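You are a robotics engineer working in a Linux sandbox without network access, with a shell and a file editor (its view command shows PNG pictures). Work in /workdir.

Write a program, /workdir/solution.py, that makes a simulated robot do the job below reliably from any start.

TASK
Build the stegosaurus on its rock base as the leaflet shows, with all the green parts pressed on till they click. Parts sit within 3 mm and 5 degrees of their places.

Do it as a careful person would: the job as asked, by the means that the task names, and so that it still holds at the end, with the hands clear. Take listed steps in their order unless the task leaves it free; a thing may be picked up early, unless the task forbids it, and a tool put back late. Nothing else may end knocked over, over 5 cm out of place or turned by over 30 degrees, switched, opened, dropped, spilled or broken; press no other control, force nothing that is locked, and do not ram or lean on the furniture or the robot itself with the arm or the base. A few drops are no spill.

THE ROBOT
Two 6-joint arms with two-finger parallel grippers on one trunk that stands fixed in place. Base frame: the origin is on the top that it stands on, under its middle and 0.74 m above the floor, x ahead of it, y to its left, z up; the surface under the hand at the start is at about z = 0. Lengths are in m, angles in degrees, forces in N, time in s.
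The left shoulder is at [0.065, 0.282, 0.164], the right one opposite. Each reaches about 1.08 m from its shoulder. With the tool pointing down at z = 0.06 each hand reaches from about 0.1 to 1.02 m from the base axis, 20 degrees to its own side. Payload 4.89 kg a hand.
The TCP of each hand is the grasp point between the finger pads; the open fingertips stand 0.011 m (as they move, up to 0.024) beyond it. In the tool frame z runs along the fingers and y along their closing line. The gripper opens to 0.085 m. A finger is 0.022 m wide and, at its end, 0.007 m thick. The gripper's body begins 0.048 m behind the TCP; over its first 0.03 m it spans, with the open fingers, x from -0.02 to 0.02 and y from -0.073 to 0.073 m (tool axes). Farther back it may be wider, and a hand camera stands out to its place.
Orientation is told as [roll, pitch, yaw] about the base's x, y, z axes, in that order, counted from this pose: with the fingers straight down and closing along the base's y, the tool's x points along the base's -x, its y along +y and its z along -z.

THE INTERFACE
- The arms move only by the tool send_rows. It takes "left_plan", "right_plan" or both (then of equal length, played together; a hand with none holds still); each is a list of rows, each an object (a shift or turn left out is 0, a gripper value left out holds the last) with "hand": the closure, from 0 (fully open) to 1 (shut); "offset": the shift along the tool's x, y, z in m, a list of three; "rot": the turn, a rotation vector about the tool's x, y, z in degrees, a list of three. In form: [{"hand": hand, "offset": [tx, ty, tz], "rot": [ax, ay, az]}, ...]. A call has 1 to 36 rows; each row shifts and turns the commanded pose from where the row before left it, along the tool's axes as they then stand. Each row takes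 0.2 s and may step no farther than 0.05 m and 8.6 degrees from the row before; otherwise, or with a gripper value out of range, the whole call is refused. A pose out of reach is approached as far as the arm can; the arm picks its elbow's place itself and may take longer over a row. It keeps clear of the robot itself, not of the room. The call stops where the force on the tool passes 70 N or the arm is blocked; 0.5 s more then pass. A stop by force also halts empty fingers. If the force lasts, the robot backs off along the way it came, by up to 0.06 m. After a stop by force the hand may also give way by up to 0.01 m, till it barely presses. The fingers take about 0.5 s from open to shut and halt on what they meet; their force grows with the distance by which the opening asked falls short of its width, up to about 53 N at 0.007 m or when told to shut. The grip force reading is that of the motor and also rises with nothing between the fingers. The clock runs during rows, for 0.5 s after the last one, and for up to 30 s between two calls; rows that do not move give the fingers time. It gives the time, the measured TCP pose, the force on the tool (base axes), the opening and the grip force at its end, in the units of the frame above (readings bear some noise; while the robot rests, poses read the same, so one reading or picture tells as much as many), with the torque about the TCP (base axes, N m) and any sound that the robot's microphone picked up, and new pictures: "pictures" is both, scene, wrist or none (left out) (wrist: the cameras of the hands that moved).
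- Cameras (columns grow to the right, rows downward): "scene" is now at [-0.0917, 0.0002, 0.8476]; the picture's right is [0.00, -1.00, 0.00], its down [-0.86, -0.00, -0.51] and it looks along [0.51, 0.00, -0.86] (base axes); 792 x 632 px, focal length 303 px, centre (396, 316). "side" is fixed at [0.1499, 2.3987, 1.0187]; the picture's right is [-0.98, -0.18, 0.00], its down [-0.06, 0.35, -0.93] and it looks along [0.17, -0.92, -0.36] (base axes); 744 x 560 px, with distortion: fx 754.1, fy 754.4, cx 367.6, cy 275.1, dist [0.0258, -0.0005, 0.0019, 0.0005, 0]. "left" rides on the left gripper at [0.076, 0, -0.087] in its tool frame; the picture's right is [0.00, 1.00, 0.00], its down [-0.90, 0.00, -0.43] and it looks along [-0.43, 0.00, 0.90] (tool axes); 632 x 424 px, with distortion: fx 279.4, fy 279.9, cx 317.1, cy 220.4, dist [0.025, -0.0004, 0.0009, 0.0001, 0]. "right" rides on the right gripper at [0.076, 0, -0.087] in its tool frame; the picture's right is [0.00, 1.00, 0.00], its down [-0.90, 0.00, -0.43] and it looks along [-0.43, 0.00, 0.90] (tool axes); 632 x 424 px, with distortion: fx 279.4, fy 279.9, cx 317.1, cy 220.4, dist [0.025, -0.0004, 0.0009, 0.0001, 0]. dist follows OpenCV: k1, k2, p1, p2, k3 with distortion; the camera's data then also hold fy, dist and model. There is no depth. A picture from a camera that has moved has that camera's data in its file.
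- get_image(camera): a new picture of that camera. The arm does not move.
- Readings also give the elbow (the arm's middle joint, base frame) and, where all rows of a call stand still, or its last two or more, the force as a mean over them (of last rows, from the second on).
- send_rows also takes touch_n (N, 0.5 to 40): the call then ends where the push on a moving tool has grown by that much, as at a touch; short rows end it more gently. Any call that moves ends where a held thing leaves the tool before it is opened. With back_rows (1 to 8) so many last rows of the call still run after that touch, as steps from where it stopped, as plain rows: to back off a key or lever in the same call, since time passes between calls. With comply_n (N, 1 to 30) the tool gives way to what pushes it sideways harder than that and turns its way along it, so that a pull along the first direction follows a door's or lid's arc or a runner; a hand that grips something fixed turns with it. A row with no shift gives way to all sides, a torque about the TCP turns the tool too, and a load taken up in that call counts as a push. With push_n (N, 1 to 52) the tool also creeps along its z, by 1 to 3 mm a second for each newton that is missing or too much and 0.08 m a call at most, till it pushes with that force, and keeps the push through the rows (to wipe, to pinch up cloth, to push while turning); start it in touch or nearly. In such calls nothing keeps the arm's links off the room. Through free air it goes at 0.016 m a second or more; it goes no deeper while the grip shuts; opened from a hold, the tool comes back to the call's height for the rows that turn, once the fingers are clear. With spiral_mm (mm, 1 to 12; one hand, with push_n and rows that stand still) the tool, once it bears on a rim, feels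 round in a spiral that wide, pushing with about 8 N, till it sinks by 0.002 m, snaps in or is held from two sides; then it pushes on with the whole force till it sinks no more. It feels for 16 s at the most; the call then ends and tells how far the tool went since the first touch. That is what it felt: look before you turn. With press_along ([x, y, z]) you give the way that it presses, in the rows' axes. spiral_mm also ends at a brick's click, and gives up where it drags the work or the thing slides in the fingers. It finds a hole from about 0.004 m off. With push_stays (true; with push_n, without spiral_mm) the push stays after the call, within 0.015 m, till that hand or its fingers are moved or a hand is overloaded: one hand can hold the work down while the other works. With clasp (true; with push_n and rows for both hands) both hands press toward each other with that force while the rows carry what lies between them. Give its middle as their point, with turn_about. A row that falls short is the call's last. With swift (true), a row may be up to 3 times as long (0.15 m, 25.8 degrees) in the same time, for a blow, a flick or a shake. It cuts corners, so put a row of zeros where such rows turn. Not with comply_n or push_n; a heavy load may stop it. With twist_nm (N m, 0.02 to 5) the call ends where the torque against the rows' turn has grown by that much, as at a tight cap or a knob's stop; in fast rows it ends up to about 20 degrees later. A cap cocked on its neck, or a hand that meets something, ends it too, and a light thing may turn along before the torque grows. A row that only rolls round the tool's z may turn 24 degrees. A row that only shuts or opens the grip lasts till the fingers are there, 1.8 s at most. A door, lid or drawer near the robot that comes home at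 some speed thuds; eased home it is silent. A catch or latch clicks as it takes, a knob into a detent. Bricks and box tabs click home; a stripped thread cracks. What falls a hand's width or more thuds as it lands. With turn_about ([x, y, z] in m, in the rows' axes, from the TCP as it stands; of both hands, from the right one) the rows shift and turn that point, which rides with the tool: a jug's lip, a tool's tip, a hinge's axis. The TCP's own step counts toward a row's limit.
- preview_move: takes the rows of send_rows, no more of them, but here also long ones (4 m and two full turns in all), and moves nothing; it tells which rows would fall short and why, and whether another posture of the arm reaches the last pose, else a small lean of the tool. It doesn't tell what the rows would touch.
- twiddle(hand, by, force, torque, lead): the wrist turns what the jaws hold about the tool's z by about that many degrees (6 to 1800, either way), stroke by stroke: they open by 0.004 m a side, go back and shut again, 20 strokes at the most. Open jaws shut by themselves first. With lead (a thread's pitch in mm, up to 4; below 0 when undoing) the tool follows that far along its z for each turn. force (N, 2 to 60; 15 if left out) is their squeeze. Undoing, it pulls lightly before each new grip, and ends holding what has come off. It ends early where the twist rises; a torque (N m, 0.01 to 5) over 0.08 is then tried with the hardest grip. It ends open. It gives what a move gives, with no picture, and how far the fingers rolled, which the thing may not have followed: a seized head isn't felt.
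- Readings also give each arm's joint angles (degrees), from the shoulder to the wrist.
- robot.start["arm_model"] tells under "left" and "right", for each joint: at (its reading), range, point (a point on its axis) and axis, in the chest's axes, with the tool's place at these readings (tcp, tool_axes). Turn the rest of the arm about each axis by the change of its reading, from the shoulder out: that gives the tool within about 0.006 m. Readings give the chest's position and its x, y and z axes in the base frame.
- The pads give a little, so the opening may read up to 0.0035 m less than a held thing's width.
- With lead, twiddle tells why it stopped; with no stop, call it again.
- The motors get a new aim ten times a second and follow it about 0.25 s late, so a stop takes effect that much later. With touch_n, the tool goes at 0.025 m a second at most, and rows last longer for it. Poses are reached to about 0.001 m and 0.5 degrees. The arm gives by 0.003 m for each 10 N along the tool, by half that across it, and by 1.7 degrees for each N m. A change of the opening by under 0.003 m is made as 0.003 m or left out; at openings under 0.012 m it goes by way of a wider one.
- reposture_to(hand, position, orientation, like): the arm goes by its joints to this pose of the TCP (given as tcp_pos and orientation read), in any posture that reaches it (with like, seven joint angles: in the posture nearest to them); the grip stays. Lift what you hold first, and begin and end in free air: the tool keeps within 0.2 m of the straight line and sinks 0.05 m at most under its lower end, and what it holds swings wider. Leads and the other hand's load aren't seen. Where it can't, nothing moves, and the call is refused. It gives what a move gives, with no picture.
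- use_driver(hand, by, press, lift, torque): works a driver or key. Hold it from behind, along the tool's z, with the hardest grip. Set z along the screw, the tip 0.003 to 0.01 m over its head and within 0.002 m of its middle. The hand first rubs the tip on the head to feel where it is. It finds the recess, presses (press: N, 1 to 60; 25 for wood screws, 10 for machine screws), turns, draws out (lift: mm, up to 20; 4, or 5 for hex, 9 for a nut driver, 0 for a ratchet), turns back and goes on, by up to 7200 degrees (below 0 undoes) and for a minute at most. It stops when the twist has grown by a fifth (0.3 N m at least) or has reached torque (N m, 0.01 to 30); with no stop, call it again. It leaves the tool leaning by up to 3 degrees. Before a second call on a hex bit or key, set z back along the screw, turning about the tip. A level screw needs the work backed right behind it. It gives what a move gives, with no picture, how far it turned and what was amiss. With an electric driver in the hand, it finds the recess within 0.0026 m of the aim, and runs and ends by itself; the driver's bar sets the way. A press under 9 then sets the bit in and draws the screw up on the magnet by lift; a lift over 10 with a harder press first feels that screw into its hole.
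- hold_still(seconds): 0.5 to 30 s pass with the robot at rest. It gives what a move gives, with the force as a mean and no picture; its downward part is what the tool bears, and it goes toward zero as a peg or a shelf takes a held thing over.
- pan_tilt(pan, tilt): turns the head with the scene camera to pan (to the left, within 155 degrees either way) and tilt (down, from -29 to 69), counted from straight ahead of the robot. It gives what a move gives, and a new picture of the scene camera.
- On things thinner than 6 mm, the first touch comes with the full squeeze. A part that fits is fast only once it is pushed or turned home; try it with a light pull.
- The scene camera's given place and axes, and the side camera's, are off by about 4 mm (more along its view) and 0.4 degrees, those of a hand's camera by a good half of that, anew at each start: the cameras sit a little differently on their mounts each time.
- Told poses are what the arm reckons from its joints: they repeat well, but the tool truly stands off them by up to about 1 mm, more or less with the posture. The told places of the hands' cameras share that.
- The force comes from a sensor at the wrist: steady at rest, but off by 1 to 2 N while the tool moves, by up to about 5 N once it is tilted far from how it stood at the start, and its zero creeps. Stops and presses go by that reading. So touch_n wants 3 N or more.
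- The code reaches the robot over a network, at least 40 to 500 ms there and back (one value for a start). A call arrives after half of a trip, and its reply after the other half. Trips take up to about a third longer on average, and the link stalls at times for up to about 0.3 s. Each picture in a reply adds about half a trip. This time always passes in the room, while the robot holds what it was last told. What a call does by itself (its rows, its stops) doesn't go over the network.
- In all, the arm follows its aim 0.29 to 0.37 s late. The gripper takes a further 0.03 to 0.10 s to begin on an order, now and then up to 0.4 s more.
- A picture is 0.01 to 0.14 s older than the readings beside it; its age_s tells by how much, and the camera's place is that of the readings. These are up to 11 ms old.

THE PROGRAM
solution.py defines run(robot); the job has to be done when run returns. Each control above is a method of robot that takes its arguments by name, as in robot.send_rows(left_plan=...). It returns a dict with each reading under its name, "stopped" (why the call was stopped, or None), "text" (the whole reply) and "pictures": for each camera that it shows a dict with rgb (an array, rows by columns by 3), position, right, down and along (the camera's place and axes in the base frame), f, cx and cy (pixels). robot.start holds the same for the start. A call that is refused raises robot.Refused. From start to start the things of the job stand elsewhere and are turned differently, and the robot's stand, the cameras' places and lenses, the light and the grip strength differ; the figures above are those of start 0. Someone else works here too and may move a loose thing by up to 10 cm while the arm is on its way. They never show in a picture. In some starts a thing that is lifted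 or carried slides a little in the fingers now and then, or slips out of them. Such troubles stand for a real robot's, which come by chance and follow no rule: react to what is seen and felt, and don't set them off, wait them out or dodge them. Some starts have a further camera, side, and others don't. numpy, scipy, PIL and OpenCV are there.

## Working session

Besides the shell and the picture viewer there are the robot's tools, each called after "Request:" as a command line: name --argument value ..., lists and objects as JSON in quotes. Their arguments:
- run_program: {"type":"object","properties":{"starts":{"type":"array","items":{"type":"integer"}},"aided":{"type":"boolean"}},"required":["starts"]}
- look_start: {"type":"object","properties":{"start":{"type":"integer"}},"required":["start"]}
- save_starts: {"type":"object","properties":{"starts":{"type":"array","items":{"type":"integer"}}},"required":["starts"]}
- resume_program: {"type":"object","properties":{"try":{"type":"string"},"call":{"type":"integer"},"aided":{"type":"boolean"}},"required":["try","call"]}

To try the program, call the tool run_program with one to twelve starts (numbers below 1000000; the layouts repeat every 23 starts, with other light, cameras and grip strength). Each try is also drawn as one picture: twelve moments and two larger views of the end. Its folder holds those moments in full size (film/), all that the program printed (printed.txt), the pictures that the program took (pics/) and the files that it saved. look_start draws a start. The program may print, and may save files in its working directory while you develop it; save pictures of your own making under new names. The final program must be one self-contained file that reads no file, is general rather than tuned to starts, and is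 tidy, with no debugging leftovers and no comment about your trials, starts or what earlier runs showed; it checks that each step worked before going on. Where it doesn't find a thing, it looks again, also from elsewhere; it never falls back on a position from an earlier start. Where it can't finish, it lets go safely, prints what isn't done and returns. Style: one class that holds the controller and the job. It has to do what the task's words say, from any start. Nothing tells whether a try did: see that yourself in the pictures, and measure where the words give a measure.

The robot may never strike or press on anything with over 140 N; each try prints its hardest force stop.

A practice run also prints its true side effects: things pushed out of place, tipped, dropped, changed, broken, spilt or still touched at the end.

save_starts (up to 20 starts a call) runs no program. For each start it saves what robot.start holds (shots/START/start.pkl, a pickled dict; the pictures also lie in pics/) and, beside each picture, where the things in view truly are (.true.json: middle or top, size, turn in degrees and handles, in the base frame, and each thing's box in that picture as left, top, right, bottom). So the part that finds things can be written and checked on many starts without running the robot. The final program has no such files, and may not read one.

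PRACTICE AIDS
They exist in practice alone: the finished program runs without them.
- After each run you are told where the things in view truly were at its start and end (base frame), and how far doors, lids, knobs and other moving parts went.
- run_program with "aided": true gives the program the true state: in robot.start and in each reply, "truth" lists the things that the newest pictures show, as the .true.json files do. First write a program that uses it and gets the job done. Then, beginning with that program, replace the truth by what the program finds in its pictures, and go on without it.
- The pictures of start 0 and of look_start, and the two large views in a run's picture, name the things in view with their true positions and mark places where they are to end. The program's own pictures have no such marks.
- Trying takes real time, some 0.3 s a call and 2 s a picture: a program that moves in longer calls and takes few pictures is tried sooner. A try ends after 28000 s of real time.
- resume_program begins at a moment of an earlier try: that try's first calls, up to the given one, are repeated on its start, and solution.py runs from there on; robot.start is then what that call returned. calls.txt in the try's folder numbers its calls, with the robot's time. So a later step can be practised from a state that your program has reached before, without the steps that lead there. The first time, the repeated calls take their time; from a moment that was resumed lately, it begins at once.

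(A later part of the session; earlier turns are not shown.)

```bash
cd /workdir; sed -n 430,880p dev/core.py
```

```text
            spots = grid + apply(turn, points)
            at = pixels(view, spots)
            heading = -(unit(pixels(view, spots + apply(turn, along)) - at) @ [1, 1j]) ** 2
            seen = sample(field, at)
            score += (seen[..., 0] * heading.real + seen[..., 1] * heading.imag).mean(1)
    turn, spot = np.unravel_index(scores.argmax(), scores.shape)
    return frame(*grid[spot, 0], yaw=yaws[turn])


def from_table(kind):
    """Whether a kind of part is laid out on the table, not in the rack."""
    return KIT[kind].colour in ("green", "cream")


def middle(thing):
    return apply(thing.pose, KIT[thing.kind].middle)


def over(part):
    """The shift from a standing part's grasp to where the fingertips are clear above it."""
    return frame(z=KIT[part.kind].corners[:, 2].max() - KIT[part.kind].grip.tip + 10)


def way_down(tool, opening, things):
    """The least gap between some things and a hand that comes straight down to a pose."""
    points = np.vstack([apply(thing.pose, KIT[thing.kind].points) for thing in things])
    return min(outside(hand_shape(opening).planes, apply(inv(frame(z=z) @ tool), points)) for z in (0, 25, 50, 75))


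def range_to(thing, eye, target):
    """How far from the eye the line of sight to a target meets a thing."""
    eye, target = apply(inv(thing.pose), [eye, target])
    return cast(KIT[thing.kind].planes, eye, unit(target - eye)[None])[0][0]


def in_line(thing, eye, target):
    """Whether the line of sight to a target meets a thing."""
    return np.isfinite(range_to(thing, eye, target))


# ---------------------------------------------------------------- parts that lie anyhow

def tangent_planes(view, contour):
    """Planes through the camera that touch a blob from all sides."""
    eye = view.camera[:3, 3]
    rays = unit(np.array([point_at(view, pixel, 0) for pixel in contour]) - eye)
    axis = unit(rays.mean(0))
    ways = Rotation.from_rotvec(np.radians(np.arange(0, 360, 20))[:, None] * axis).apply(
        unit(np.cross(axis, (0, 1, 0))))
    normals = unit(ways - ((rays / (rays @ axis)[:, None]) @ ways.T).max(0)[:, None] * axis)
    return np.c_[normals, normals @ eye]


def covered(part, view, contour):
    """The share of a blob that a part's silhouette covers."""
    blob = cv2.fillPoly(np.zeros(view.image.shape[:2], np.uint8), [contour.astype(np.int32)], 1) > 0
    return silhouette(view, KIT[part.kind].solids, part.pose)[blob].mean()


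def poses_between(corners, planes):
    """Some unlike poses in which a shape touches all the planes best."""
    corners = corners[ConvexHull(corners).vertices]

    def rank(turns):
        room = planes[:, 3] - (planes[:, :3] @ turns.as_matrix() @ corners.T).max(2)
        shifts = room @ np.linalg.pinv(planes[:, :3]).T
        order = abs(room - shifts @ planes[:, :3].T).mean(1).argsort()
        return turns[order], shifts[order]

    chance = np.random.default_rng(0)
    turns = rank(Rotation.from_quat(chance.normal(size=(6000, 4))))[0]
    jitter = Rotation.from_rotvec(chance.normal(0, 0.08, (300, 3)))
    poses = []
    for _ in range(16):
        near, shifts = rank(jitter * turns[0])
        poses.append(frame(*shifts[0], *near[0].as_euler("xyz", degrees=True)))
        turns = turns[(turns * turns[0].inv()).magnitude() > 0.45]
    return poses


def rested(kind, pose):
    """The nearest pose in which a part rests on one of its faces, on the table, the rack or the base."""
    model = KIT[kind]
    sides, centre = ConvexHull(model.corners).equations, model.points.mean(0)
    feet = centre - sides[:, :3] * (sides[:, :3] @ centre + sides[:, 3])[:, None]
    normals = sides[(feet @ sides[:, :3].T + sides[:, 3]).max(1) < 1e-6, :3] @ pose[:3, :3].T
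    lowest = normals[normals[:, 2].argmin()]
    turn = np.eye(4)
    turn[:3, :3] = Rotation.from_rotvec(unit(np.cross(lowest, (0, 0, -1))) * np.arccos(min(-lowest[2], 1))).as_matrix()
    pivot = frame(*apply(pose, centre))
    pose = pivot @ turn @ inv(pivot) @ pose
    height = apply(pose, model.corners)[:, 2].min()
    return frame(z=min((0, 10.2, 14), key=lambda floor: abs(floor - height)) - height) @ pose


def pinches(part):
    """(merit, tool pose, width) for the ways to pinch a part between opposite faces."""
    model, far = KIT[part.kind], 1e5
    floor = max(apply(part.pose, model.corners)[:, 2].min(), 0)
    pitch = max(1, model.radius / 30)
    span = np.arange(-model.radius, model.radius, pitch)
    grid = np.stack(np.meshgrid(span, [0], span), -1).reshape(-1, 3)
    normals = model.planes[..., :3].reshape(-1, 3)
    normals = np.unique((normals * np.sign(normals @ (1, 0.3, 0.07))[:, None]).round(3), axis=0) @ part.pose[:3, :3].T
    for normal in unit(normals[abs(normals[:, 2]) < 0.7]):
        across = unit(np.cross(normal, (0, 0, -1)))
        axes = frame(*middle(part))
        axes[:3, :3] = np.c_[across, normal, np.cross(across, normal)]
        into = inv(part.pose) @ axes
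        front, back = (far - cast(model.planes, apply(into, eye), unit(grid - eye) @ into[:3, :3].T)[0]
                       for eye in ((0, far, 0), (0, -far, 0)))
        solid = np.isfinite(front + back)
        cells, front, back = grid[solid], front[solid], back[solid]
        for lean in (0, 20, -20, 45, -45):
            leaning = axes @ frame(pitch=lean)
            x, _, z = apply(frame(pitch=-lean), cells).T
            for shift in np.arange(x.min() - 7, x.max() + 7, 2 * pitch) if leaning[2, 2] < -0.65 else ():
                between = abs(x - shift) < 12
                for depth in pinch_depths(leaning, shift, z[between], front[between], back[between], floor):
                    covered = between & (z < depth + 1)
                    high, low = front[covered].max(), back[covered].max()
                    touched = (abs(x - shift) < 10) & (z < depth - 0.5) & (front + back > high + low - 0.6)
                    area = touched.sum() * pitch ** 2
                    if area >= 4 and high + low < 72:
                        merit = min(area, 40) / 10 - abs(cells[touched, 0].mean()) / 15 - 10 * (1 + leaning[2, 2])
                        tool = leaning @ frame(shift, (high - low) / 2, depth - reach(high + low))
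                        yield from ((merit, tool @ frame(yaw=flip), round(high + low)) for flip in (0, 180))


def pinch_depths(axes, shift, z, front, back, floor):
    """How far along their axis the fingertips may go past a part: down to the floor, and less."""
    half = (front.max() + back.max()) / 2 + 12
    tips = apply(axes, block(shift, (front.max() - back.max()) / 2, 22, 2 * half, 0, 0))
    deepest = min((tips[:, 2].min() - floor - 1) / -axes[2, 2], z.min() + 30)
    return [depth for depth in deepest - np.array([0, 5, 12]) if depth > z.min() + 2]


def can_stand(tool, width):
    """Whether a part can be stood on the table with the tool at this pose relative to it."""
    return tool[2, 2] < -0.64 and apply(tool, hand_shape(width + 8).corners)[:, 2].min() > -1


# ---------------------------------------------------------------- the job

def step(name, kind, hand, parent, x, y, z, depth, aid=None):
    return Record(name=name, kind=kind, hand=hand, parent=parent, seat=frame(x, y, z), depth=depth, aid=aid)


# The leaflet's steps: what goes where on what, how deep it sinks in, and how the other hand keeps the
# model from tipping meanwhile (by pressing on its back with so many newtons, or by holding its head).
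STEPS = [
    step("plaque", "plaque", "left", "base", 0, -46, 6, 8),
    step("first front leg", "thin leg", "right", "base", -45, -13.5, 14, 6),
    step("second front leg", "thin leg", "right", "base", -45, 13.5, 14, 6),
    step("first hind leg", "thick leg", "right", "base", 45, -19, 14, 6),
    step("second hind leg", "thick leg", "right", "base", 45, 19, 14, 6),
    step("belly", "belly", "right", "base", 0, 0, 50, 7),
    step("back", "back", "right", "belly", 0, 0, 24, 6),
    step("neck", "neck", "right", "belly", -71, 0, 24, 6, 25),
    step("tail", "tail", "left", "belly", 71, 0, 24, 6, 25),
    step("head", "head", "right", "neck", -73, 0, 5, 6, 50),
    step("front orange plate", "orange plate", "left", "back", -38, 0, 23, 10, "head"),
    step("red plate", "red plate", "left", "back", 0, 0, 27, 10, "head"),
    step("hind orange plate", "orange plate", "left", "back", 38, 0, 23, 10, "head"),
    step("pink neck plate", "pink plate", "left", "neck", -40, 0, 10, 10, "head"),
    step("yellow neck plate", "yellow plate", "left", "neck", -12, 0, 14, 10, "head"),
    step("yellow tail plate", "yellow plate", "left", "tail", 16, 0, 14, 10, "head"),
    step("pink tail plate", "pink plate", "left", "tail", 46, 0, 11.5, 10, "head"),
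    step("inner spike", "spike", "left", "tail", 76, 0, 9, 10, "head"),
    step("outer spike", "spike", "left", "tail", 104, 0, 6.5, 10, "head"),
]
HAND = {each.kind: each.hand for each in STEPS}
PLACES = {"base": np.eye(4)}  # the pose of each part on the base
for each in STEPS:
    PLACES[each.name] = PLACES[each.parent] @ each.seat
SIDE = {"left": 1, "right": -1}
OTHER = {"left": "right", "right": "left"}
HIGH = 320.0  # the height of the TCP for looking over the table and for waiting
# How far ahead, how far to its own side and how far turned a hand looks over the table.
LOOKOUTS = ((460, 240, 0), (440, 240, 50), (570, 300, 0), (420, 380, 0), (560, 120, 0), (600, 440, 0))
WAITING = ((400, 470), (490, 470), (500, 330), (440, 300), (470, 240))
AREAS = {"base": ((360, 660), (-230, 150)), "rack": ((380, 680), (80, 480))}
NEARLY_HOME = 2.8  # the height over its seat up to which a part is surely in it
SEEN = 0.5  # the share of a thing's edges that must be found where its pose puts them

# How far a pose may be off, along and about the axes of the table or the tool, before it is fitted to pictures.
ON_TABLE = (5, 5, 0.5, 0.2, 0.2, 8)
ON_MODEL = (1.5, 1.5, 0.8, 0.3, 0.3, 1.5)
IN_HAND = (1.5, 1.5, 0.5, 1.5, 1.5, 2)
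SLID = (4, 1, 4, 2, 8, 3)
ROUGH = (6, 6, 4, 0.4, 0.4, 8)
RESTING = (5, 5, 0.1, 0.1, 0.1, 12)
OFFERED = (2, 2, 2, 4, 4, 4)
ANYHOW = (4, 4, 4, 12, 12, 12)
MOUNT = (3, 3, 3, 0.4, 0.4, 0.4)


class Builder:
    """The controller of both arms, and the job. A step that goes wrong raises RuntimeError."""

    def __init__(self, robot):
        self.robot = robot
        self.start = self.reply = robot.start
        self.mount = {hand: inv(self.tool(hand)) @ camera_pose(robot.start["pictures"][hand]) for hand in SIDE}
        self.mount_error = {hand: np.eye(4) for hand in SIDE}
        self.tint = {}
        self.loose = []
        self.built = {}
        self.rack = None
        self.stray = None
        self.tried = []
        self.aside = []
        self.leaflet = Record(kind="leaflet", pose=None, home=None)
        self.held = {hand: None for hand in SIDE}
        self.aid = {hand: None for hand in SIDE}
        self.clicked = False
        self.silent = []

    def things(self):
        return [*self.loose, *self.aside, *self.built.values(), *([self.rack] if self.rack else [])]

    def planned(self, steps):
        """The parts of some steps, where they will stand on the model."""
        return [Record(kind=each.kind, pose=self.built["base"].pose @ PLACES[each.name]) for each in steps]

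    def forget(self, part):
        for things in (self.loose, self.aside):
            things[:] = [thing for thing in things if thing is not part]

    def make_stray(self, part):
        """Notes a part as the one that has to be found afresh and stood up before it is taken."""
        self.forget(part)
        self.stray = part

    def lose(self, hand):
        """Notes that the hand's part is now astray, somewhere below the hand."""
        self.stray, self.held[hand] = self.held[hand], None
        self.stray.pose = self.tool(hand) @ self.stray.pose

    # ------------------------------------------------------------ moving

    def tool(self, hand):
        return frame(*1000 * np.array(self.reply[hand + "_tcp_pos"]), *self.reply[hand + "_orientation"]) @ DOWN

    def opening(self, hand):
        return 1000 * self.reply[hand + "_opening"]

    def send(self, hand, rows, **options):
        """Plays rows; returns whether they were ended by the touch or the fit that they felt for."""
        for first in range(0, len(rows), 36):
            chunk = {k: v for k, v in options.items() if k != "pictures" or first + 36 >= len(rows)}
            self.reply = self.robot.send_rows(**{hand + "_plan": rows[first:first + 36]}, **chunk)
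            self.clicked |= "snap" in self.reply["text"]
            part = self.held[hand]
            if part is not None and ("left the tool" in self.reply["text"] or self.opening(hand) < 1.5):
                self.lose(hand)
                self.grip(hand, part.width + 9)
                raise RuntimeError(f"the {part.kind} slipped out of the fingers")
            if "out of reach" in self.reply["text"]:
                raise RuntimeError(f"the {hand} hand fell short")
            reason = self.reply["stopped"]
            if reason and ("touch_n" in options or "spiral_mm" in options):
                return True
            if reason:
                if "blocked" in reason:
                    self.back_off(hand, rows[:first + int(re.search(r"\d+", reason)[0])])
                raise RuntimeError(reason)
        return False

    def back_off(self, hand, played):
        """Takes back the last of the rows that were played."""
        rows = [{key: [-value for value in row[key]] for key in row if key != "hand"} for row in played[:-3:-1]]
        self.reply = self.robot.send_rows(**{hand + "_plan": rows})

    def rows(self, hand, goals, stride=45.0, swing=8.4):
        """Rows along straight lines through the goals, turning the way that the wrist allows."""
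        here, rows = unframe(self.tool(hand) @ DOWN), []
        free_yaw = here[5] - SIDE[hand] * self.reply[hand + "_joint angles"][-1]
        for goal in goals:
            there = unframe(goal @ DOWN)
            there[5] = free_yaw + wrap(there[5] - free_yaw)
            way = there - here
            if abs(way).max() < 0.01:
                continue
            count = int(max(norm(way[:3]) / stride, abs(way[3:]).sum() / swing)) + 1
            poses = [frame(*here + way * k / count) @ DOWN for k in range(count + 1)]
            for before, after in zip(poses, poses[1:]):
                change = inv(before) @ after
                rows.append({"offset": (change[:3, 3] / 1000).tolist(),
                             "rot": Rotation.from_matrix(change[:3, :3]).as_rotvec(degrees=True).tolist()})
            here = there
        return rows

    def reaches(self, hand, *goals):
        reply = self.robot.preview_move(**{hand + "_plan": self.rows(hand, goals, 150, 35) or [{}]})
        return "short" not in reply["text"]

    def move(self, hand, *goals, opening=None, stride=45.0, still=0, **options):
        if len(goals) > 1 and not self.reaches(hand, *goals):
            raise RuntimeError(f"a place is out of the {hand} hand's reach")
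        rows = self.rows(hand, goals, stride) + [{} for _ in range(still)] or [{}]
        if opening is not None:
            rows[0]["hand"] = float(np.clip(1 - opening / STROKE, 0, 1))
        return self.send(hand, rows, **options)

    def grip(self, hand, opening):
        self.move(hand, opening=opening, still=2)

    def rise(self, hand, height, **options):
        self.move(hand, frame(z=height) @ self.tool(hand), stride=12, **options)

    def push(self, hand, force, seconds, **options):
        """Presses straight down, however the tool leans."""
        down = (-self.tool(hand)[2, :3]).tolist()
        return self.send(hand, [{} for _ in range(round(5 * seconds))], push_n=force, press_along=down, **options)

    def flying_height(self, hand, *poses):
        """The least height of the TCP at which the hand and its load clear what stands along a path."""
        load = self.held[hand]
        hanging = np.array([(0, 60, 25), (0, -60, 25)]) if load is None else apply(load.pose, KIT[load.kind].corners)
        below = max(-(hanging @ pose[2, :3]).min() for pose in poses)
        path = np.vstack([np.linspace(a[:2, 3], b[:2, 3], 12) for a, b in zip(poses, poses[1:])])
        top = 56.0
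        for thing in self.things():
            points = apply(thing.pose, KIT[thing.kind].points[::4])
            near = norm(points[:, None, :2] - path, axis=2).min(1) < max(60, norm(hanging[:, :2], axis=1).max() + 25)
            top = points[near, 2].max(initial=top)
        return top + below + 15

    def route(self, hand, goal):
        """The way to a pose: up, round the leaflet, over all else that stands, and down."""
        here = self.tool(hand)
        front = apply(self.leaflet.pose, KIT["leaflet"].corners)[:, 0].max() + 70
        path = [here, goal]
        if norm((goal - here)[:2, 3]) > 90:
            path[1:1] = [frame(max(0, front - pose[0, 3])) @ pose for pose in path]
        height = self.flying_height(hand, *path)
        heights = np.maximum(height, [here[2, 3]] * (len(path) // 2) + [goal[2, 3]] * (len(path) // 2))
        return [frame(z=z - pose[2, 3]) @ pose for z, pose in zip(heights, path)] + [goal]

    def clearance(self, tool, opening, *ignored):
        """The gap between the hand and the things around it, on its way down to a pose."""
        things = [thing for thing in self.things() + [self.leaflet] if all(thing is not other for other in ignored)]
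        return way_down(tool, opening, things)

    def room(self, hand, pose):
        """The gap between an arm and the leaflet with the tool at a pose."""
        return leaflet_gap(self.leaflet.pose, arm_spheres(self.start, hand, pose))

    def can_go(self, hand, goal, *then):
        """Whether the hand can go to a pose, and on to some more, with its arm clear of the leaflet."""
        path = self.route(hand, goal) + list(then)
        return all(self.room(hand, pose) > 3 for pose in path[1:]) and self.reaches(hand, *path)

    def park(self, hand, wide=False):
        """Has the hand wait at its own side; wide, so that the other one may cross the middle."""
        if self.held[hand]:
            goal = frame(z=25) @ self.free_place(hand, 180 + SIDE[hand] * self.built["base"].pose[1, 3])
        else:
            spots = [frame(x, SIDE[hand] * y, HIGH) @ DOWN for x, y in WAITING if wide or y < 400]
            goal = max(spots, key=lambda spot: min(self.room(hand, spot), 20))
        if norm((goal - self.tool(hand))[:3, 3]) > 10:
            self.move(hand, *self.route(hand, goal))

    # ------------------------------------------------------------ seeing

    def view_of(self, name):
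        picture = self.reply["pictures"][name]
        image = cv2.GaussianBlur(picture["rgb"].astype(np.float32), (0, 0), 0.6)
        if name not in self.tint:
            self.tint[name] = np.median(((image + 4) / (image[..., 1:2] + 4)).reshape(-1, 3), axis=0)
        view = Record(hand=name, image=image, grey=self.tint[name] * np.median(image[:260, :, 1] + 4),
                      camera=camera_pose(picture), focal=np.array([picture["f"], picture.get("fy", picture["f"])]),
                      centre=np.array([picture["cx"], picture["cy"]]) - 0.5,
                      dist=picture.get("dist", np.zeros(5)))
        if name in SIDE:
            view.tool = self.tool(name)
            view.told = view.tool @ self.mount[name]
            view.camera = view.told @ self.mount_error[name]
            view.gripper = faces(gripper(self.opening(name)))
        return view

    def look(self, hand, *goals, opening=None):
        self.move(hand, *goals, opening=opening, still=2, pictures="wrist")
        return self.view_of(hand)

    def surveys(self, hand, first=0):
        """Views over the table, one from each lookout that the leaflet leaves free."""
        for index, (x, y, yaw) in enumerate(LOOKOUTS[first:], first):
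            goal = frame(x, SIDE[hand] * y, HIGH, pitch=15, yaw=SIDE[hand] * yaw) @ DOWN
            if index == 0 or self.room(hand, goal) > 12:
                yield self.look(hand, *self.route(hand, goal), opening=None if self.held[hand] else STROKE)

    def blockers(self, view, thing, pose):
        """What may hide a thing from a view."""
        found = [(view.gripper, view.tool)]
        load = self.held[view.hand]
        if load is not None and load is not thing:
            found.append((KIT[load.kind].planes, view.tool @ load.pose))
        eye, target = view.camera[:3, 3], apply(pose, KIT[thing.kind].middle)
        sight = eye + (target - eye) * np.linspace(0, 1, 12)[:, None]
        for other in self.things():
            model = KIT[other.kind]
            if other is not thing and norm(sight - middle(other), axis=1).min() < model.radius + KIT[thing.kind].radius:
                found.append((model.planes, other.pose))
        return found

    def fit(self, thing, views, spread, radii=(5, 3, 2), calibrate=False):
        """Moves a thing's pose onto the edges in the views; returns the share of its edges that were found."""
        model, hand = KIT[thing.kind], views[0].hand
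        carriers = [view.tool if thing is self.held[hand] else np.eye(4) for view in views]
        axes = np.eye(12)
        axes[:6, :6] = np.kron(np.eye(2), thing.pose[:3, :3])
        trust = axes.T @ np.diag(1 / np.r_[spread, MOUNT if calibrate else np.full(6, 1e-4)] ** 2) @ axes
        prior = thing.pose, np.eye(4) if calibrate else self.mount_error[hand]
        for radius in radii:
            matches = []
            for view, carrier in zip(views, carriers):
                view.camera = view.told @ self.mount_error[hand]
                pose = carrier @ thing.pose
                index, outline = visible_edges(view, thing.kind, pose, self.blockers(view, thing, pose))
                if len(index):
                    points = model.points[index]
                    at = pixels(view, apply(pose, points))
                    along = unit(pixels(view, apply(pose, points + 0.1 * model.along[index])) - at)
                    worth = np.where(outline, 1.0, 0.3)
                    matches.append((view, carrier, points, worth, *find_edges(view, at, along, radius)))
            if not matches:
                return 0.0
            for _ in range(3):
                matrix = trust
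                pull = trust @ np.r_[unframe(inv(prior[0]) @ thing.pose),
                                     unframe(inv(prior[1]) @ self.mount_error[hand])]
                found = expected = 0.0
                for view, carrier, points, worth, edges, normals, weights in matches:
                    to_camera = inv(view.told @ self.mount_error[hand]) @ carrier @ thing.pose
                    local = apply(to_camera, points)
                    miss = ((project(view, local) - edges) * normals).sum(1)
                    slope = view.focal * normals / local[:, 2:]
                    slope = np.c_[slope, -(slope * local[:, :2]).sum(1) / local[:, 2]]
                    own = slope @ to_camera[:3, :3]
                    jacobian = np.c_[own, np.radians(np.cross(points, own)),
                                     -slope, -np.radians(np.cross(local, slope))]
                    weight = worth * weights / (1 + (miss / (0.2 * radius)) ** 2) / 0.6 ** 2
                    matrix = matrix + jacobian.T @ (jacobian * weight[:, None])
                    pull = pull + jacobian.T @ (weight * miss)
                    found += (worth * np.exp(-(miss / 0.8) ** 2) * (weights > 0.15)).sum()
                    expected += worth.sum()
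                change = -np.linalg.solve(matrix, pull)
                thing.pose = thing.pose @ frame(*change[:6])
                if calibrate:
```

```bash
cd /workdir; sed -n 880,1330p dev/core.py
```

```text
                if calibrate:
                    self.mount_error[hand] = self.mount_error[hand] @ frame(*change[6:])
        return found / max(expected, 10)

    def agreement(self, thing, view):
        """The share of a thing's edges that a view shows at about its pose."""
        pose = thing.pose
        share = self.fit(thing, [view], (0.3, 0.3, 0.3, 0.2, 0.2, 0.3), (2,))
        thing.pose = pose
        return share

    def fit_best(self, thing, views, spread, guesses, radii=(8, 4, 2), enough=1.0):
        """As fit, from each of some first guesses in turn until one is good enough."""
        results = []
        for thing.pose in guesses:
            results.append((self.fit(thing, views, spread, radii), thing.pose))
            if results[-1][0] > enough:
                break
        share, thing.pose = max(results, key=lambda result: result[0])
        return share

    def search(self, thing, views, spread):
        """As fit, for a thing that may stand some way off."""
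        guesses = [thing.pose @ frame(x, y) for x, y in product((0, 5, -5), repeat=2)]
        return self.fit_best(thing, views, spread, guesses, enough=0.66)

    def fit_either_way(self, thing, views, spread):
        """As fit, for a thing that looks much the same from both ends."""
        turned = thing.pose @ frame(2 * KIT[thing.kind].middle[0], yaw=180)
        return self.fit_best(thing, views, spread, (thing.pose, turned), (5, 3, 2))

    def fit_leg(self, leg, views):
        """As fit, for a leg whose kind and turn are not known yet."""
        x, y = leg.pose[:2, 3]
        results = []
        for leg.kind in ("thin leg", "thick leg"):
            for yaw in range(0, 180, 20):
                leg.pose = frame(x, y, yaw=yaw)
                results.append((self.fit(leg, views, (2, 2, 0.3, 0.2, 0.2, 8), (4, 2)), leg.kind, leg.pose))
        share, leg.kind, leg.pose = max(results, key=lambda result: result[0])
        return share

    def take_stock(self, view):
        """Notes the loose parts that a view shows standing on the table."""
        eye = view.camera[:3, 3]
        for kind, pose, _ in standing_parts(view):
            part = Record(kind=kind, pose=pose)
            if any(in_line(thing, eye, middle(part)) for thing in (self.leaflet, *self.built.values())):
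                continue
            known = [thing for thing in self.loose if norm(middle(thing) - middle(part)) < 22]
            part.range = norm(middle(part) - eye)
            if any(thing.range < part.range and norm(middle(thing) - middle(part)) < 6 for thing in known):
                continue
            for thing in known:
                self.forget(thing)
            part.share = self.fit_leg(part, [view]) if "leg" in kind else self.fit_either_way(part, [view], ON_TABLE)
            self.loose += [part] if part.share > 0.35 else known

    def take_rack_stock(self, view):
        """Notes which parts stand in the rack's slots."""
        self.loose = [thing for thing in self.loose if from_table(thing.kind)]
        masks = {kind: colour_mask(view, KIT[kind].colour) for kind in HAND if not from_table(kind)}
        found = []
        for place in RACK_SLOTS:
            parts = [Record(kind=kind, pose=self.rack.pose @ place, share=0, range=0) for kind in masks]
            for part in parts:
                drawn = silhouette(view, KIT[part.kind].solids, part.pose)
                if part.kind == "spike" or masks[part.kind][drawn].sum() > 0.4 * drawn.sum():
                    part.share = self.fit(part, [view], (0.5, 0.5, 0.3, 1, 1, 1), (3, 2))
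            found.append(max(parts, key=lambda part: part.share))
        self.loose += [part for part in found if part.share > SEEN]

    def locate(self, thing, views):
        """Finds the base or the rack afresh, in the first of the views that shows it."""
        xs, ys = (np.arange(*limits, 5) for limits in AREAS[thing.kind])
        for view in views:
            thing.pose = find_outline([view], thing.kind, xs, ys, range(0, KIT[thing.kind].period, 4))
            if thing.kind == "base":
                self.follow(thing)
            if self.fit_either_way(thing, [view], ROUGH) > SEEN or self.search(thing, [view], ROUGH) > SEEN:
                thing.pose = frame(z=-thing.pose[2, 3]) @ upright(thing.pose)
                return
        raise RuntimeError(f"the {thing.kind} is not to be seen")

    def follow(self, part):
        """Moves all that is built along with one part whose pose has been measured."""
        x, y, _, _, _, yaw = unframe(upright(part.pose) @ inv(part.place))
        for other in self.built.values():
            if other is not part:
                other.pose = frame(x, y, yaw=yaw) @ other.place

    def measure_model(self, name, views):
        """Fits a part of the model to the views; returns whether it was found about where it was."""
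        part = self.built[name]
        before = part.pose
        if self.search(part, views, ON_MODEL) < SEEN:
            part.pose = before
            return False
        self.follow(part)
        return True

    def find_model(self, hand):
        self.locate(self.built["base"], self.surveys(hand))
        self.follow(self.built["base"])

    # ------------------------------------------------------------ getting ready

    def find_leaflet(self):
        """Measures where the leaflet stands; returns each hand's view over the table."""
        self.move("left", pictures="scene")
        scene = self.view_of("scene")
        self.leaflet.pose = find_outline(
            [scene], "leaflet", np.arange(180, 420, 5), np.arange(-240, 241, 8), range(66, 116, 2))
        views = {hand: next(self.surveys(hand)) for hand in SIDE}
        x, y, _, _, _, yaw = unframe(self.leaflet.pose)
        self.leaflet.pose = find_outline([scene, *views.values()], "leaflet", x + np.arange(-12, 13, 2),
                                         y + np.arange(-90, 91, 3), yaw + np.arange(-3, 3.1, 0.5))
        return views

    def prepare(self):
        views = self.find_leaflet()
        self.leaflet.home = self.leaflet.pose
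        self.rack = Record(kind="rack", pose=np.eye(4))
        self.built["base"] = Record(kind="base", pose=np.eye(4), place=np.eye(4))
        self.locate(self.rack, chain([views["left"]], self.surveys("left", 1)))
        self.locate(self.built["base"], chain([views["right"]], self.surveys("right", 1)))
        for view in chain(views.values(), islice(self.surveys("right", 1), 1)):
            self.take_stock(view)
        self.make_room()
        for hand in ("right", "left"):
            self.park(OTHER[hand])
            self.calibrate(hand)

    def calibrate(self, hand):
        """Finds how the hand's camera truly sits, from views all round the base."""
        base = self.built["base"]
        for _ in range(3):
            x, y = base.pose[:2, 3]
            views, places = [], []
            for z, pitch, yaw in ((110, 0, 100), (75, -12, 35), (75, 12, -30), (75, -12, -90), (75, 0, -145)):
                goal = frame(x, y, z, pitch=pitch, yaw=SIDE[hand] * yaw) @ DOWN
                views.append(self.look(hand, *([goal] if views else self.route(hand, goal))))
                if self.search(base, views[-1:], ROUGH) < 0.4:
                    break
                places.append(base.pose[:3, 3])
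            else:
                matrix = np.vstack([np.c_[np.eye(3, 2), -view.told[:3, :3]] for view in views])
                x, y, *shift = np.linalg.lstsq(matrix, np.concatenate(places), rcond=None)[0]
                base.pose, self.mount_error[hand] = frame(x, y, yaw=unframe(base.pose)[5]), frame(*shift)
                self.fit(base, views, ON_TABLE, (4, 3, 2), calibrate=True)
                if all(self.agreement(base, view) > SEEN for view in views):
                    return
            self.mount_error[hand] = np.eye(4)
            self.find_model(hand)
        raise RuntimeError(f"the {hand} camera could not be calibrated")

    def working_poses(self):
        """(hand, pose) for the places that the job takes the hands to."""
        base = self.built["base"].pose
        spots = [(HAND[part.kind], *middle(part)[:2], 27) for part in self.loose]
        spots += [("left", *(self.rack.pose @ place)[:2, 3], 40) for place in RACK_SLOTS]
        for side in (1, -1):
            spots += [("right", *apply(base, (x, side * 40, z))) for x, z in ((45, 55), (-45, 55), (-144, 100))]
            spots += [("left", *apply(base, (x, side * 46, z))) for x, z in ((0, 45), (-111, 120), (175, 110))]
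        holding = base @ PLACES["head"] @ head_grip(35) @ frame(z=-55)
        return [(hand, frame(x, y, z) @ DOWN) for hand, x, y, z in spots] + [("right", holding)]

    def better_place(self):
        """Where to slide the leaflet's stand if it is in the way of an arm, else None."""
        spheres = np.vstack([arm_spheres(self.start, hand, pose) for hand, pose in self.working_poses()])
        here = self.leaflet.pose
        gap = leaflet_gap(here, spheres)
        if gap > 14:
            return None
        points = apply(inv(here), np.vstack([apply(thing.pose, KIT[thing.kind].points) for thing in self.things()]))
        options = []
        for along, back in product(range(-160, 161, 10), (0, 15, -15, 30, -30)):
            swept = faces([np.vstack([block(0, 90, 420, 180, -1, 60) + end for end in (0, (along, back, 0))])])
            room = min(leaflet_gap(here @ frame(along, back), spheres), 2 * outside(swept, points))
            options.append((min(room, 28) - 0.03 * np.hypot(along, back) - 0.05 * abs(back), room, along, back))
        _, room, along, back = max(options)
        return here @ frame(along, back) if room > gap + 8 else None

    def make_room(self):
        for _ in range(3):
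            goal = self.better_place()
            if goal is None:
                return
            self.slide_leaflet(goal)

    def slide_leaflet(self, goal):
        """Takes the leaflet by its top edge and slides it, with its stand, to a pose."""
        hand = "left" if (self.leaflet.pose + goal)[1, 3] < 0 else "right"
        side = SIDE[hand]
        for each in SIDE:
            self.park(each)
        for lean, along in product((30, 15, 45, 0), (110, 60, 150, 190)):
            grip = BOARD @ frame(side * along, 1.5, 300, pitch=side * lean) @ frame(yaw=90 - 90 * side) @ DOWN
            first, last = self.leaflet.pose @ grip, goal @ grip
            before, after = frame(z=70) @ first, frame(z=70) @ last
            ahead = frame(420 - before[0, 3], z=30) @ before
            if self.reaches(hand, ahead, before, first, last, after):
                break
        else:
            raise RuntimeError("the leaflet is out of reach")
        self.move(hand, ahead, before, opening=60)
        if not self.move(hand, first, stride=10, touch_n=5):
            self.grip(hand, 0)
            self.move(hand, last, stride=6)
            self.leaflet.pose = goal
            self.grip(hand, 60)
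        after = frame(z=70) @ self.tool(hand)
        self.move(hand, after, frame(420 - after[0, 3], z=30) @ after)
        self.park(hand)
        self.find_leaflet()

    # ------------------------------------------------------------ taking a part

    def find_on_table(self, hand, kind):
        """A standing part of a kind, and a view of it from close by."""
        last_seen = [thing for thing in self.loose if thing.kind == kind]
        for overview in chain([None], self.surveys(hand)):
            if overview:
                self.take_stock(overview)
            for _ in range(4):
                guesses = [thing for thing in self.loose if thing.kind == kind
                           or "leg" in kind and "leg" in thing.kind and thing.range > 300]
                if not guesses:
                    break
                guess = min(guesses, key=lambda thing: (thing.kind != kind, -thing.share))
                x, y, _ = middle(guess)
                yaw = (90 if KIT[kind].period == 180 else unframe(guess.pose)[5]) - KIT[kind].grip.turn
                view = self.look(hand, *self.route(hand, frame(max(x, 300), y, 120, yaw=yaw) @ DOWN), opening=STROKE)
                self.forget(guess)
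                self.take_stock(view)
                for part in self.loose:
                    if part.kind == kind and part.share > SEEN and norm(middle(part) - middle(guess)) < 22:
                        return part, view
        self.stray = Record(kind=kind, pose=(last_seen + [self.built["base"]])[0].pose)
        raise RuntimeError(f"no standing {kind} is to be seen")

    def view_rack(self, hand, shift):
        """Takes stock of the rack from above a place along it; returns the view."""
        for _ in range(3):
            x, y, _, _, _, yaw = unframe(self.rack.pose @ frame(shift))
            goal = frame(x, y, 130, yaw=wrap(yaw - 90, 180)) @ DOWN
            view = self.look(hand, *self.route(hand, goal), opening=STROKE)
            if self.search(self.rack, [view], ON_TABLE) > 0.45:
                self.take_rack_stock(view)
                return view
            self.locate(self.rack, self.surveys(hand))
        raise RuntimeError("the rack is not to be seen")

    def find_in_rack(self, hand, kind):
        """A part of a kind in the rack, and a view of it."""
        for shift in (0, 40, -40):
            view = self.view_rack(hand, shift)
            parts = [part for part in self.loose if part.kind == kind]
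            if parts:
                return max(parts, key=lambda part: part.share), view
        self.stray = Record(kind=kind, pose=self.rack.pose)
        raise RuntimeError(f"no {kind} is to be seen in the rack")

    def line_up(self, part):
        """Of the two poses of a part that is alike at both ends, chooses the one that faces as the base does."""
        if KIT[part.kind].period == 180 and (inv(part.pose) @ self.built["base"].pose)[0, 0] < 0:
            part.pose = part.pose @ frame(yaw=180)

    def grasp(self, part, lean):
        """The tool's pose for taking a standing part."""
        grip = KIT[part.kind].grip
        x, y, z = apply(part.pose, (grip.x, 0, grip.tip + 11 * np.sin(np.radians(abs(lean)))))
        return frame(x, y, z, pitch=lean, yaw=unframe(part.pose)[5] - grip.turn) @ frame(z=reach(grip.width)) @ DOWN

    def choose_grasp(self, hand, part):
        """The lean and opening with which the hand gets at a standing part best, or None."""
        options = []
        for lean, margin in product((0, 15, -15, 30, -30), (14, 9)):
            opening = KIT[part.kind].grip.width + margin
            gap = self.clearance(self.grasp(part, lean), opening, part)
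            if gap > -3:
                options.append((min(gap, 2) - 0.03 * abs(lean) + 0.02 * margin, lean, opening))
        for _, lean, opening in sorted(options, reverse=True):
            grasp = self.grasp(part, lean)
            if self.reaches(hand, over(part) @ grasp, frame(-3, z=-3) @ grasp, frame(z=70) @ grasp):
                return lean, opening
        return None

    def take(self, hand, kind):
        """Picks up a part of a kind: the stray one, if there is one."""
        on_table = from_table(kind)
        if self.stray:
            part, view = self.stray, self.stray.view
        else:
            part, view = (self.find_on_table if on_table else self.find_in_rack)(hand, kind)
            if on_table and self.room(hand, self.grasp(part, 0)) < 5 and self.better_place() is not None:
                raise RuntimeError("the leaflet is in the way")
        self.line_up(part)
        choice = self.choose_grasp(hand, part)
        if choice is None:
            self.make_stray(part)
            raise RuntimeError(f"the {kind} cannot be taken as it stands")
        lean, opening = choice
        goal = over(part) @ self.grasp(part, lean)
        close = self.look(hand, *([goal] if on_table and not self.stray else self.route(hand, goal)), opening=opening)
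        self.fit(part, [view, close], ON_TABLE if on_table else ON_MODEL, (3, 2))
        if self.agreement(part, close) < 0.4:
            self.forget(part)
            raise RuntimeError(f"the {kind} is no longer where it was")
        grasp = self.grasp(part, lean)
        self.move(hand, over(part) @ grasp)
        self.pick_up(hand, part, grasp, KIT[kind].grip.width)

    def close_on(self, hand, kind, grasp, width):
        """Feels forward to a grasp and shuts the fingers on a part."""
        start, opening = self.tool(hand), self.opening(hand)
        if not self.move(hand, grasp, stride=10, touch_n=6) or norm((self.tool(hand) - grasp)[:3, 3]) < 3:
            self.grip(hand, 0)
            if -4 < self.opening(hand) - width < 3:
                return
            self.grip(hand, opening)
        self.move(hand, start, stride=10)
        raise RuntimeError(f"the fingers did not get hold of the {kind}")

    def pick_up(self, hand, part, grasp, width):
        self.close_on(hand, part.kind, grasp, width)
        self.forget(part)
        pose, part.pose, part.width = part.pose, inv(self.tool(hand)) @ part.pose, self.opening(hand)
        self.held[hand], self.stray = part, None
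        if not from_table(part.kind) and 0.85 < pose[2, 2] < 0.999:  # its tab may be wedged in a slot
            self.move(hand, upright(pose) @ inv(part.pose), stride=3)
        self.move(hand, frame(z=15) @ self.tool(hand), stride=6)

    # ------------------------------------------------------------ a part that went astray

    def unknown_blobs(self, view, kind):
        """(place, contour) of the patches of a kind's colour that no known thing accounts for."""
        model, eye = KIT[kind], view.camera[:3, 3]
        known = silhouette(view, gripper(self.opening(view.hand))[:-1], view.tool)
        for thing in self.things():
            other = KIT[thing.kind]
            if other.colour == model.colour and apply(inv(view.camera) @ thing.pose, other.corners)[:, 2].min() > 20:
                known |= silhouette(view, other.solids, thing.pose)
        mask = colour_mask(view, model.colour) & (1 - cv2.dilate(known.astype(np.uint8), np.ones((7, 7), np.uint8)))
        for operation, size in ((cv2.MORPH_OPEN, 3), (cv2.MORPH_CLOSE, 9)):
            mask = cv2.morphologyEx(mask, operation, np.ones((size, size), np.uint8))
        for contour in cv2.findContours(mask, cv2.RETR_EXTERNAL, cv2.CHAIN_APPROX_SIMPLE)[0]:
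            centre, radius = cv2.minEnclosingCircle(contour)
            spot = point_at(view, np.array(centre), 10)
            distance = min(norm(spot - eye), *(range_to(thing, eye, spot) - 5 for thing in self.built.values()))
            spot = eye + distance * unit(spot - eye)
            scale = apply(inv(view.camera), spot)[2] / view.focal[0]
            if (0.25 < radius * scale / model.radius < 2 and cv2.contourArea(contour) * scale ** 2 > 25
                    and 200 < spot[0] < 700 and abs(spot[1]) < 650 and not in_line(self.leaflet, eye, spot)):
                yield spot, contour[:, 0].astype(float)

    def hand_for(self, spot, hand):
        """The hand that works best at a spot: the given one, if its arm has room there."""
        tool = frame(max(spot[0], 380), spot[1], 30) @ DOWN
        return max(hand, OTHER[hand], key=lambda each: min(self.room(each, tool), 15, 215 + SIDE[each] * spot[1]))

    def overviews(self, first):
        """Views over the table from both hands in turn."""
        surveys = {hand: self.surveys(hand) for hand in (first, OTHER[first])}
        for _, hand in product(LOOKOUTS, surveys):
            self.park(OTHER[hand], wide=True)
            yield from islice(surveys[hand], 1)

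    def views_round(self, hand, spot):
        """Three views of a spot from all round, from as low as the hand and the arm can go; or none."""
        self.park(OTHER[hand], wide=True)
        x, y = np.clip(spot[:2], (310, -480), (650, 480))
        for z in range(100, 301, 40):
            goals = [frame(x, y, z, yaw=SIDE[hand] * yaw) @ DOWN for yaw in range(90, -131, -55)]
            if all(self.clearance(goal, STROKE) > 12 for goal in goals) and self.can_go(hand, *goals):
                return [self.look(hand, *self.route(hand, goal), opening=STROKE) for goal in goals[::2]]
        return []

    def refresh(self, views):
        """Follows the model, the rack and the standing parts where the views show that they have moved."""
        self.measure_model("base", views)
        before = self.rack.pose
        if self.search(self.rack, views, ON_TABLE) < 0.45:
            self.rack.pose = before
        for part in self.loose:
            if not from_table(part.kind):
                part.pose = self.rack.pose @ inv(before) @ part.pose

    def is_possible(self, part):
        """Whether a part, but for its tab or socket, is out of the table and of the things around it."""
        model = KIT[part.kind]
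        body = apply(part.pose, model.points[model.points[:, 2] > 10.5])
        return apply(part.pose, model.corners)[:, 2].min() > -3.5 and all(
            outside(KIT[thing.kind].planes, apply(inv(thing.pose), body)) > -3
            for thing in (self.rack, *self.built.values()))

    def fit_stray(self, views, spot):
        """Finds how the stray part lies near a spot; returns the share of its edges that were found."""
        part, model = self.stray, KIT[self.stray.kind]
        sightings, guesses = [], [part.pose]
        for view in views:
            blobs = [(norm((place - spot)[:2]), contour) for place, contour in self.unknown_blobs(view, part.kind)]
            distance, contour = min(blobs, key=lambda blob: blob[0], default=(np.inf, None))
            if distance < 45:
                sightings.append((view, contour))
        if len(sightings) > 1:
            planes = np.vstack([tangent_planes(*sighting) for sighting in sightings])
            guesses += poses_between(model.corners, planes)
            if not from_table(part.kind):
                guesses += poses_between(model.corners[model.corners[:, 2] > 8], planes)
        best = Record(merit=0.0, share=0.0, pose=part.pose)

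        def improve(poses, spread, bonus=0.0):
            for part.pose in poses:
                share = self.fit(part, views, spread, (6, 4, 2))
                merit = share + bonus + 0.5 * np.mean([covered(part, *sighting) for sighting in sightings] or 0)
                if merit > best.merit and self.is_possible(part):
                    best.merit, best.share, best.pose = merit, share, part.pose

        improve(guesses, ANYHOW)
        pivot = frame(*model.middle)
        for jitter in np.random.default_rng(0).normal(0, (5, 5, 5, 12, 12, 12), (120, 6)):
            if 0.25 < best.share < 0.75:
                improve([best.pose @ pivot @ frame(*jitter) @ inv(pivot)], ANYHOW)
        improve([rested(part.kind, pose) for pose in [best.pose] + guesses], RESTING, 0.06)
        part.pose = best.pose
        return best.share

    def find_stray(self, hand):
        """Looks for the stray part where it was last, then wherever its colour shows."""
        part, last = self.stray, middle(self.stray)
        spots, tried, overviews = [last], [], self.overviews(self.hand_for(last, hand))
        best = Record(share=0.0, pose=part.pose)
        while len(tried) < 12 and best.share < 0.6:
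            spots = [spot for spot in spots if all(norm((spot - other)[:2]) > 25 for other in tried)]
            if spots:
                tried.append(min(spots, key=lambda spot: norm((spot - last)[:2])))
                views = self.views_round(self.hand_for(tried[-1], hand), tried[-1])
                if views:
                    self.refresh(views)
                    share = self.fit_stray(views, tried[-1])
                    if share > best.share:
                        best = Record(share=share, pose=part.pose, views=views)
                    part.pose = best.pose
            else:
                views = list(islice(overviews, 1))
                if not views:
                    break
            spots += [spot for view in views for spot, _ in self.unknown_blobs(view, part.kind)]
        if best.share < SEEN:
            self.stray = None
```

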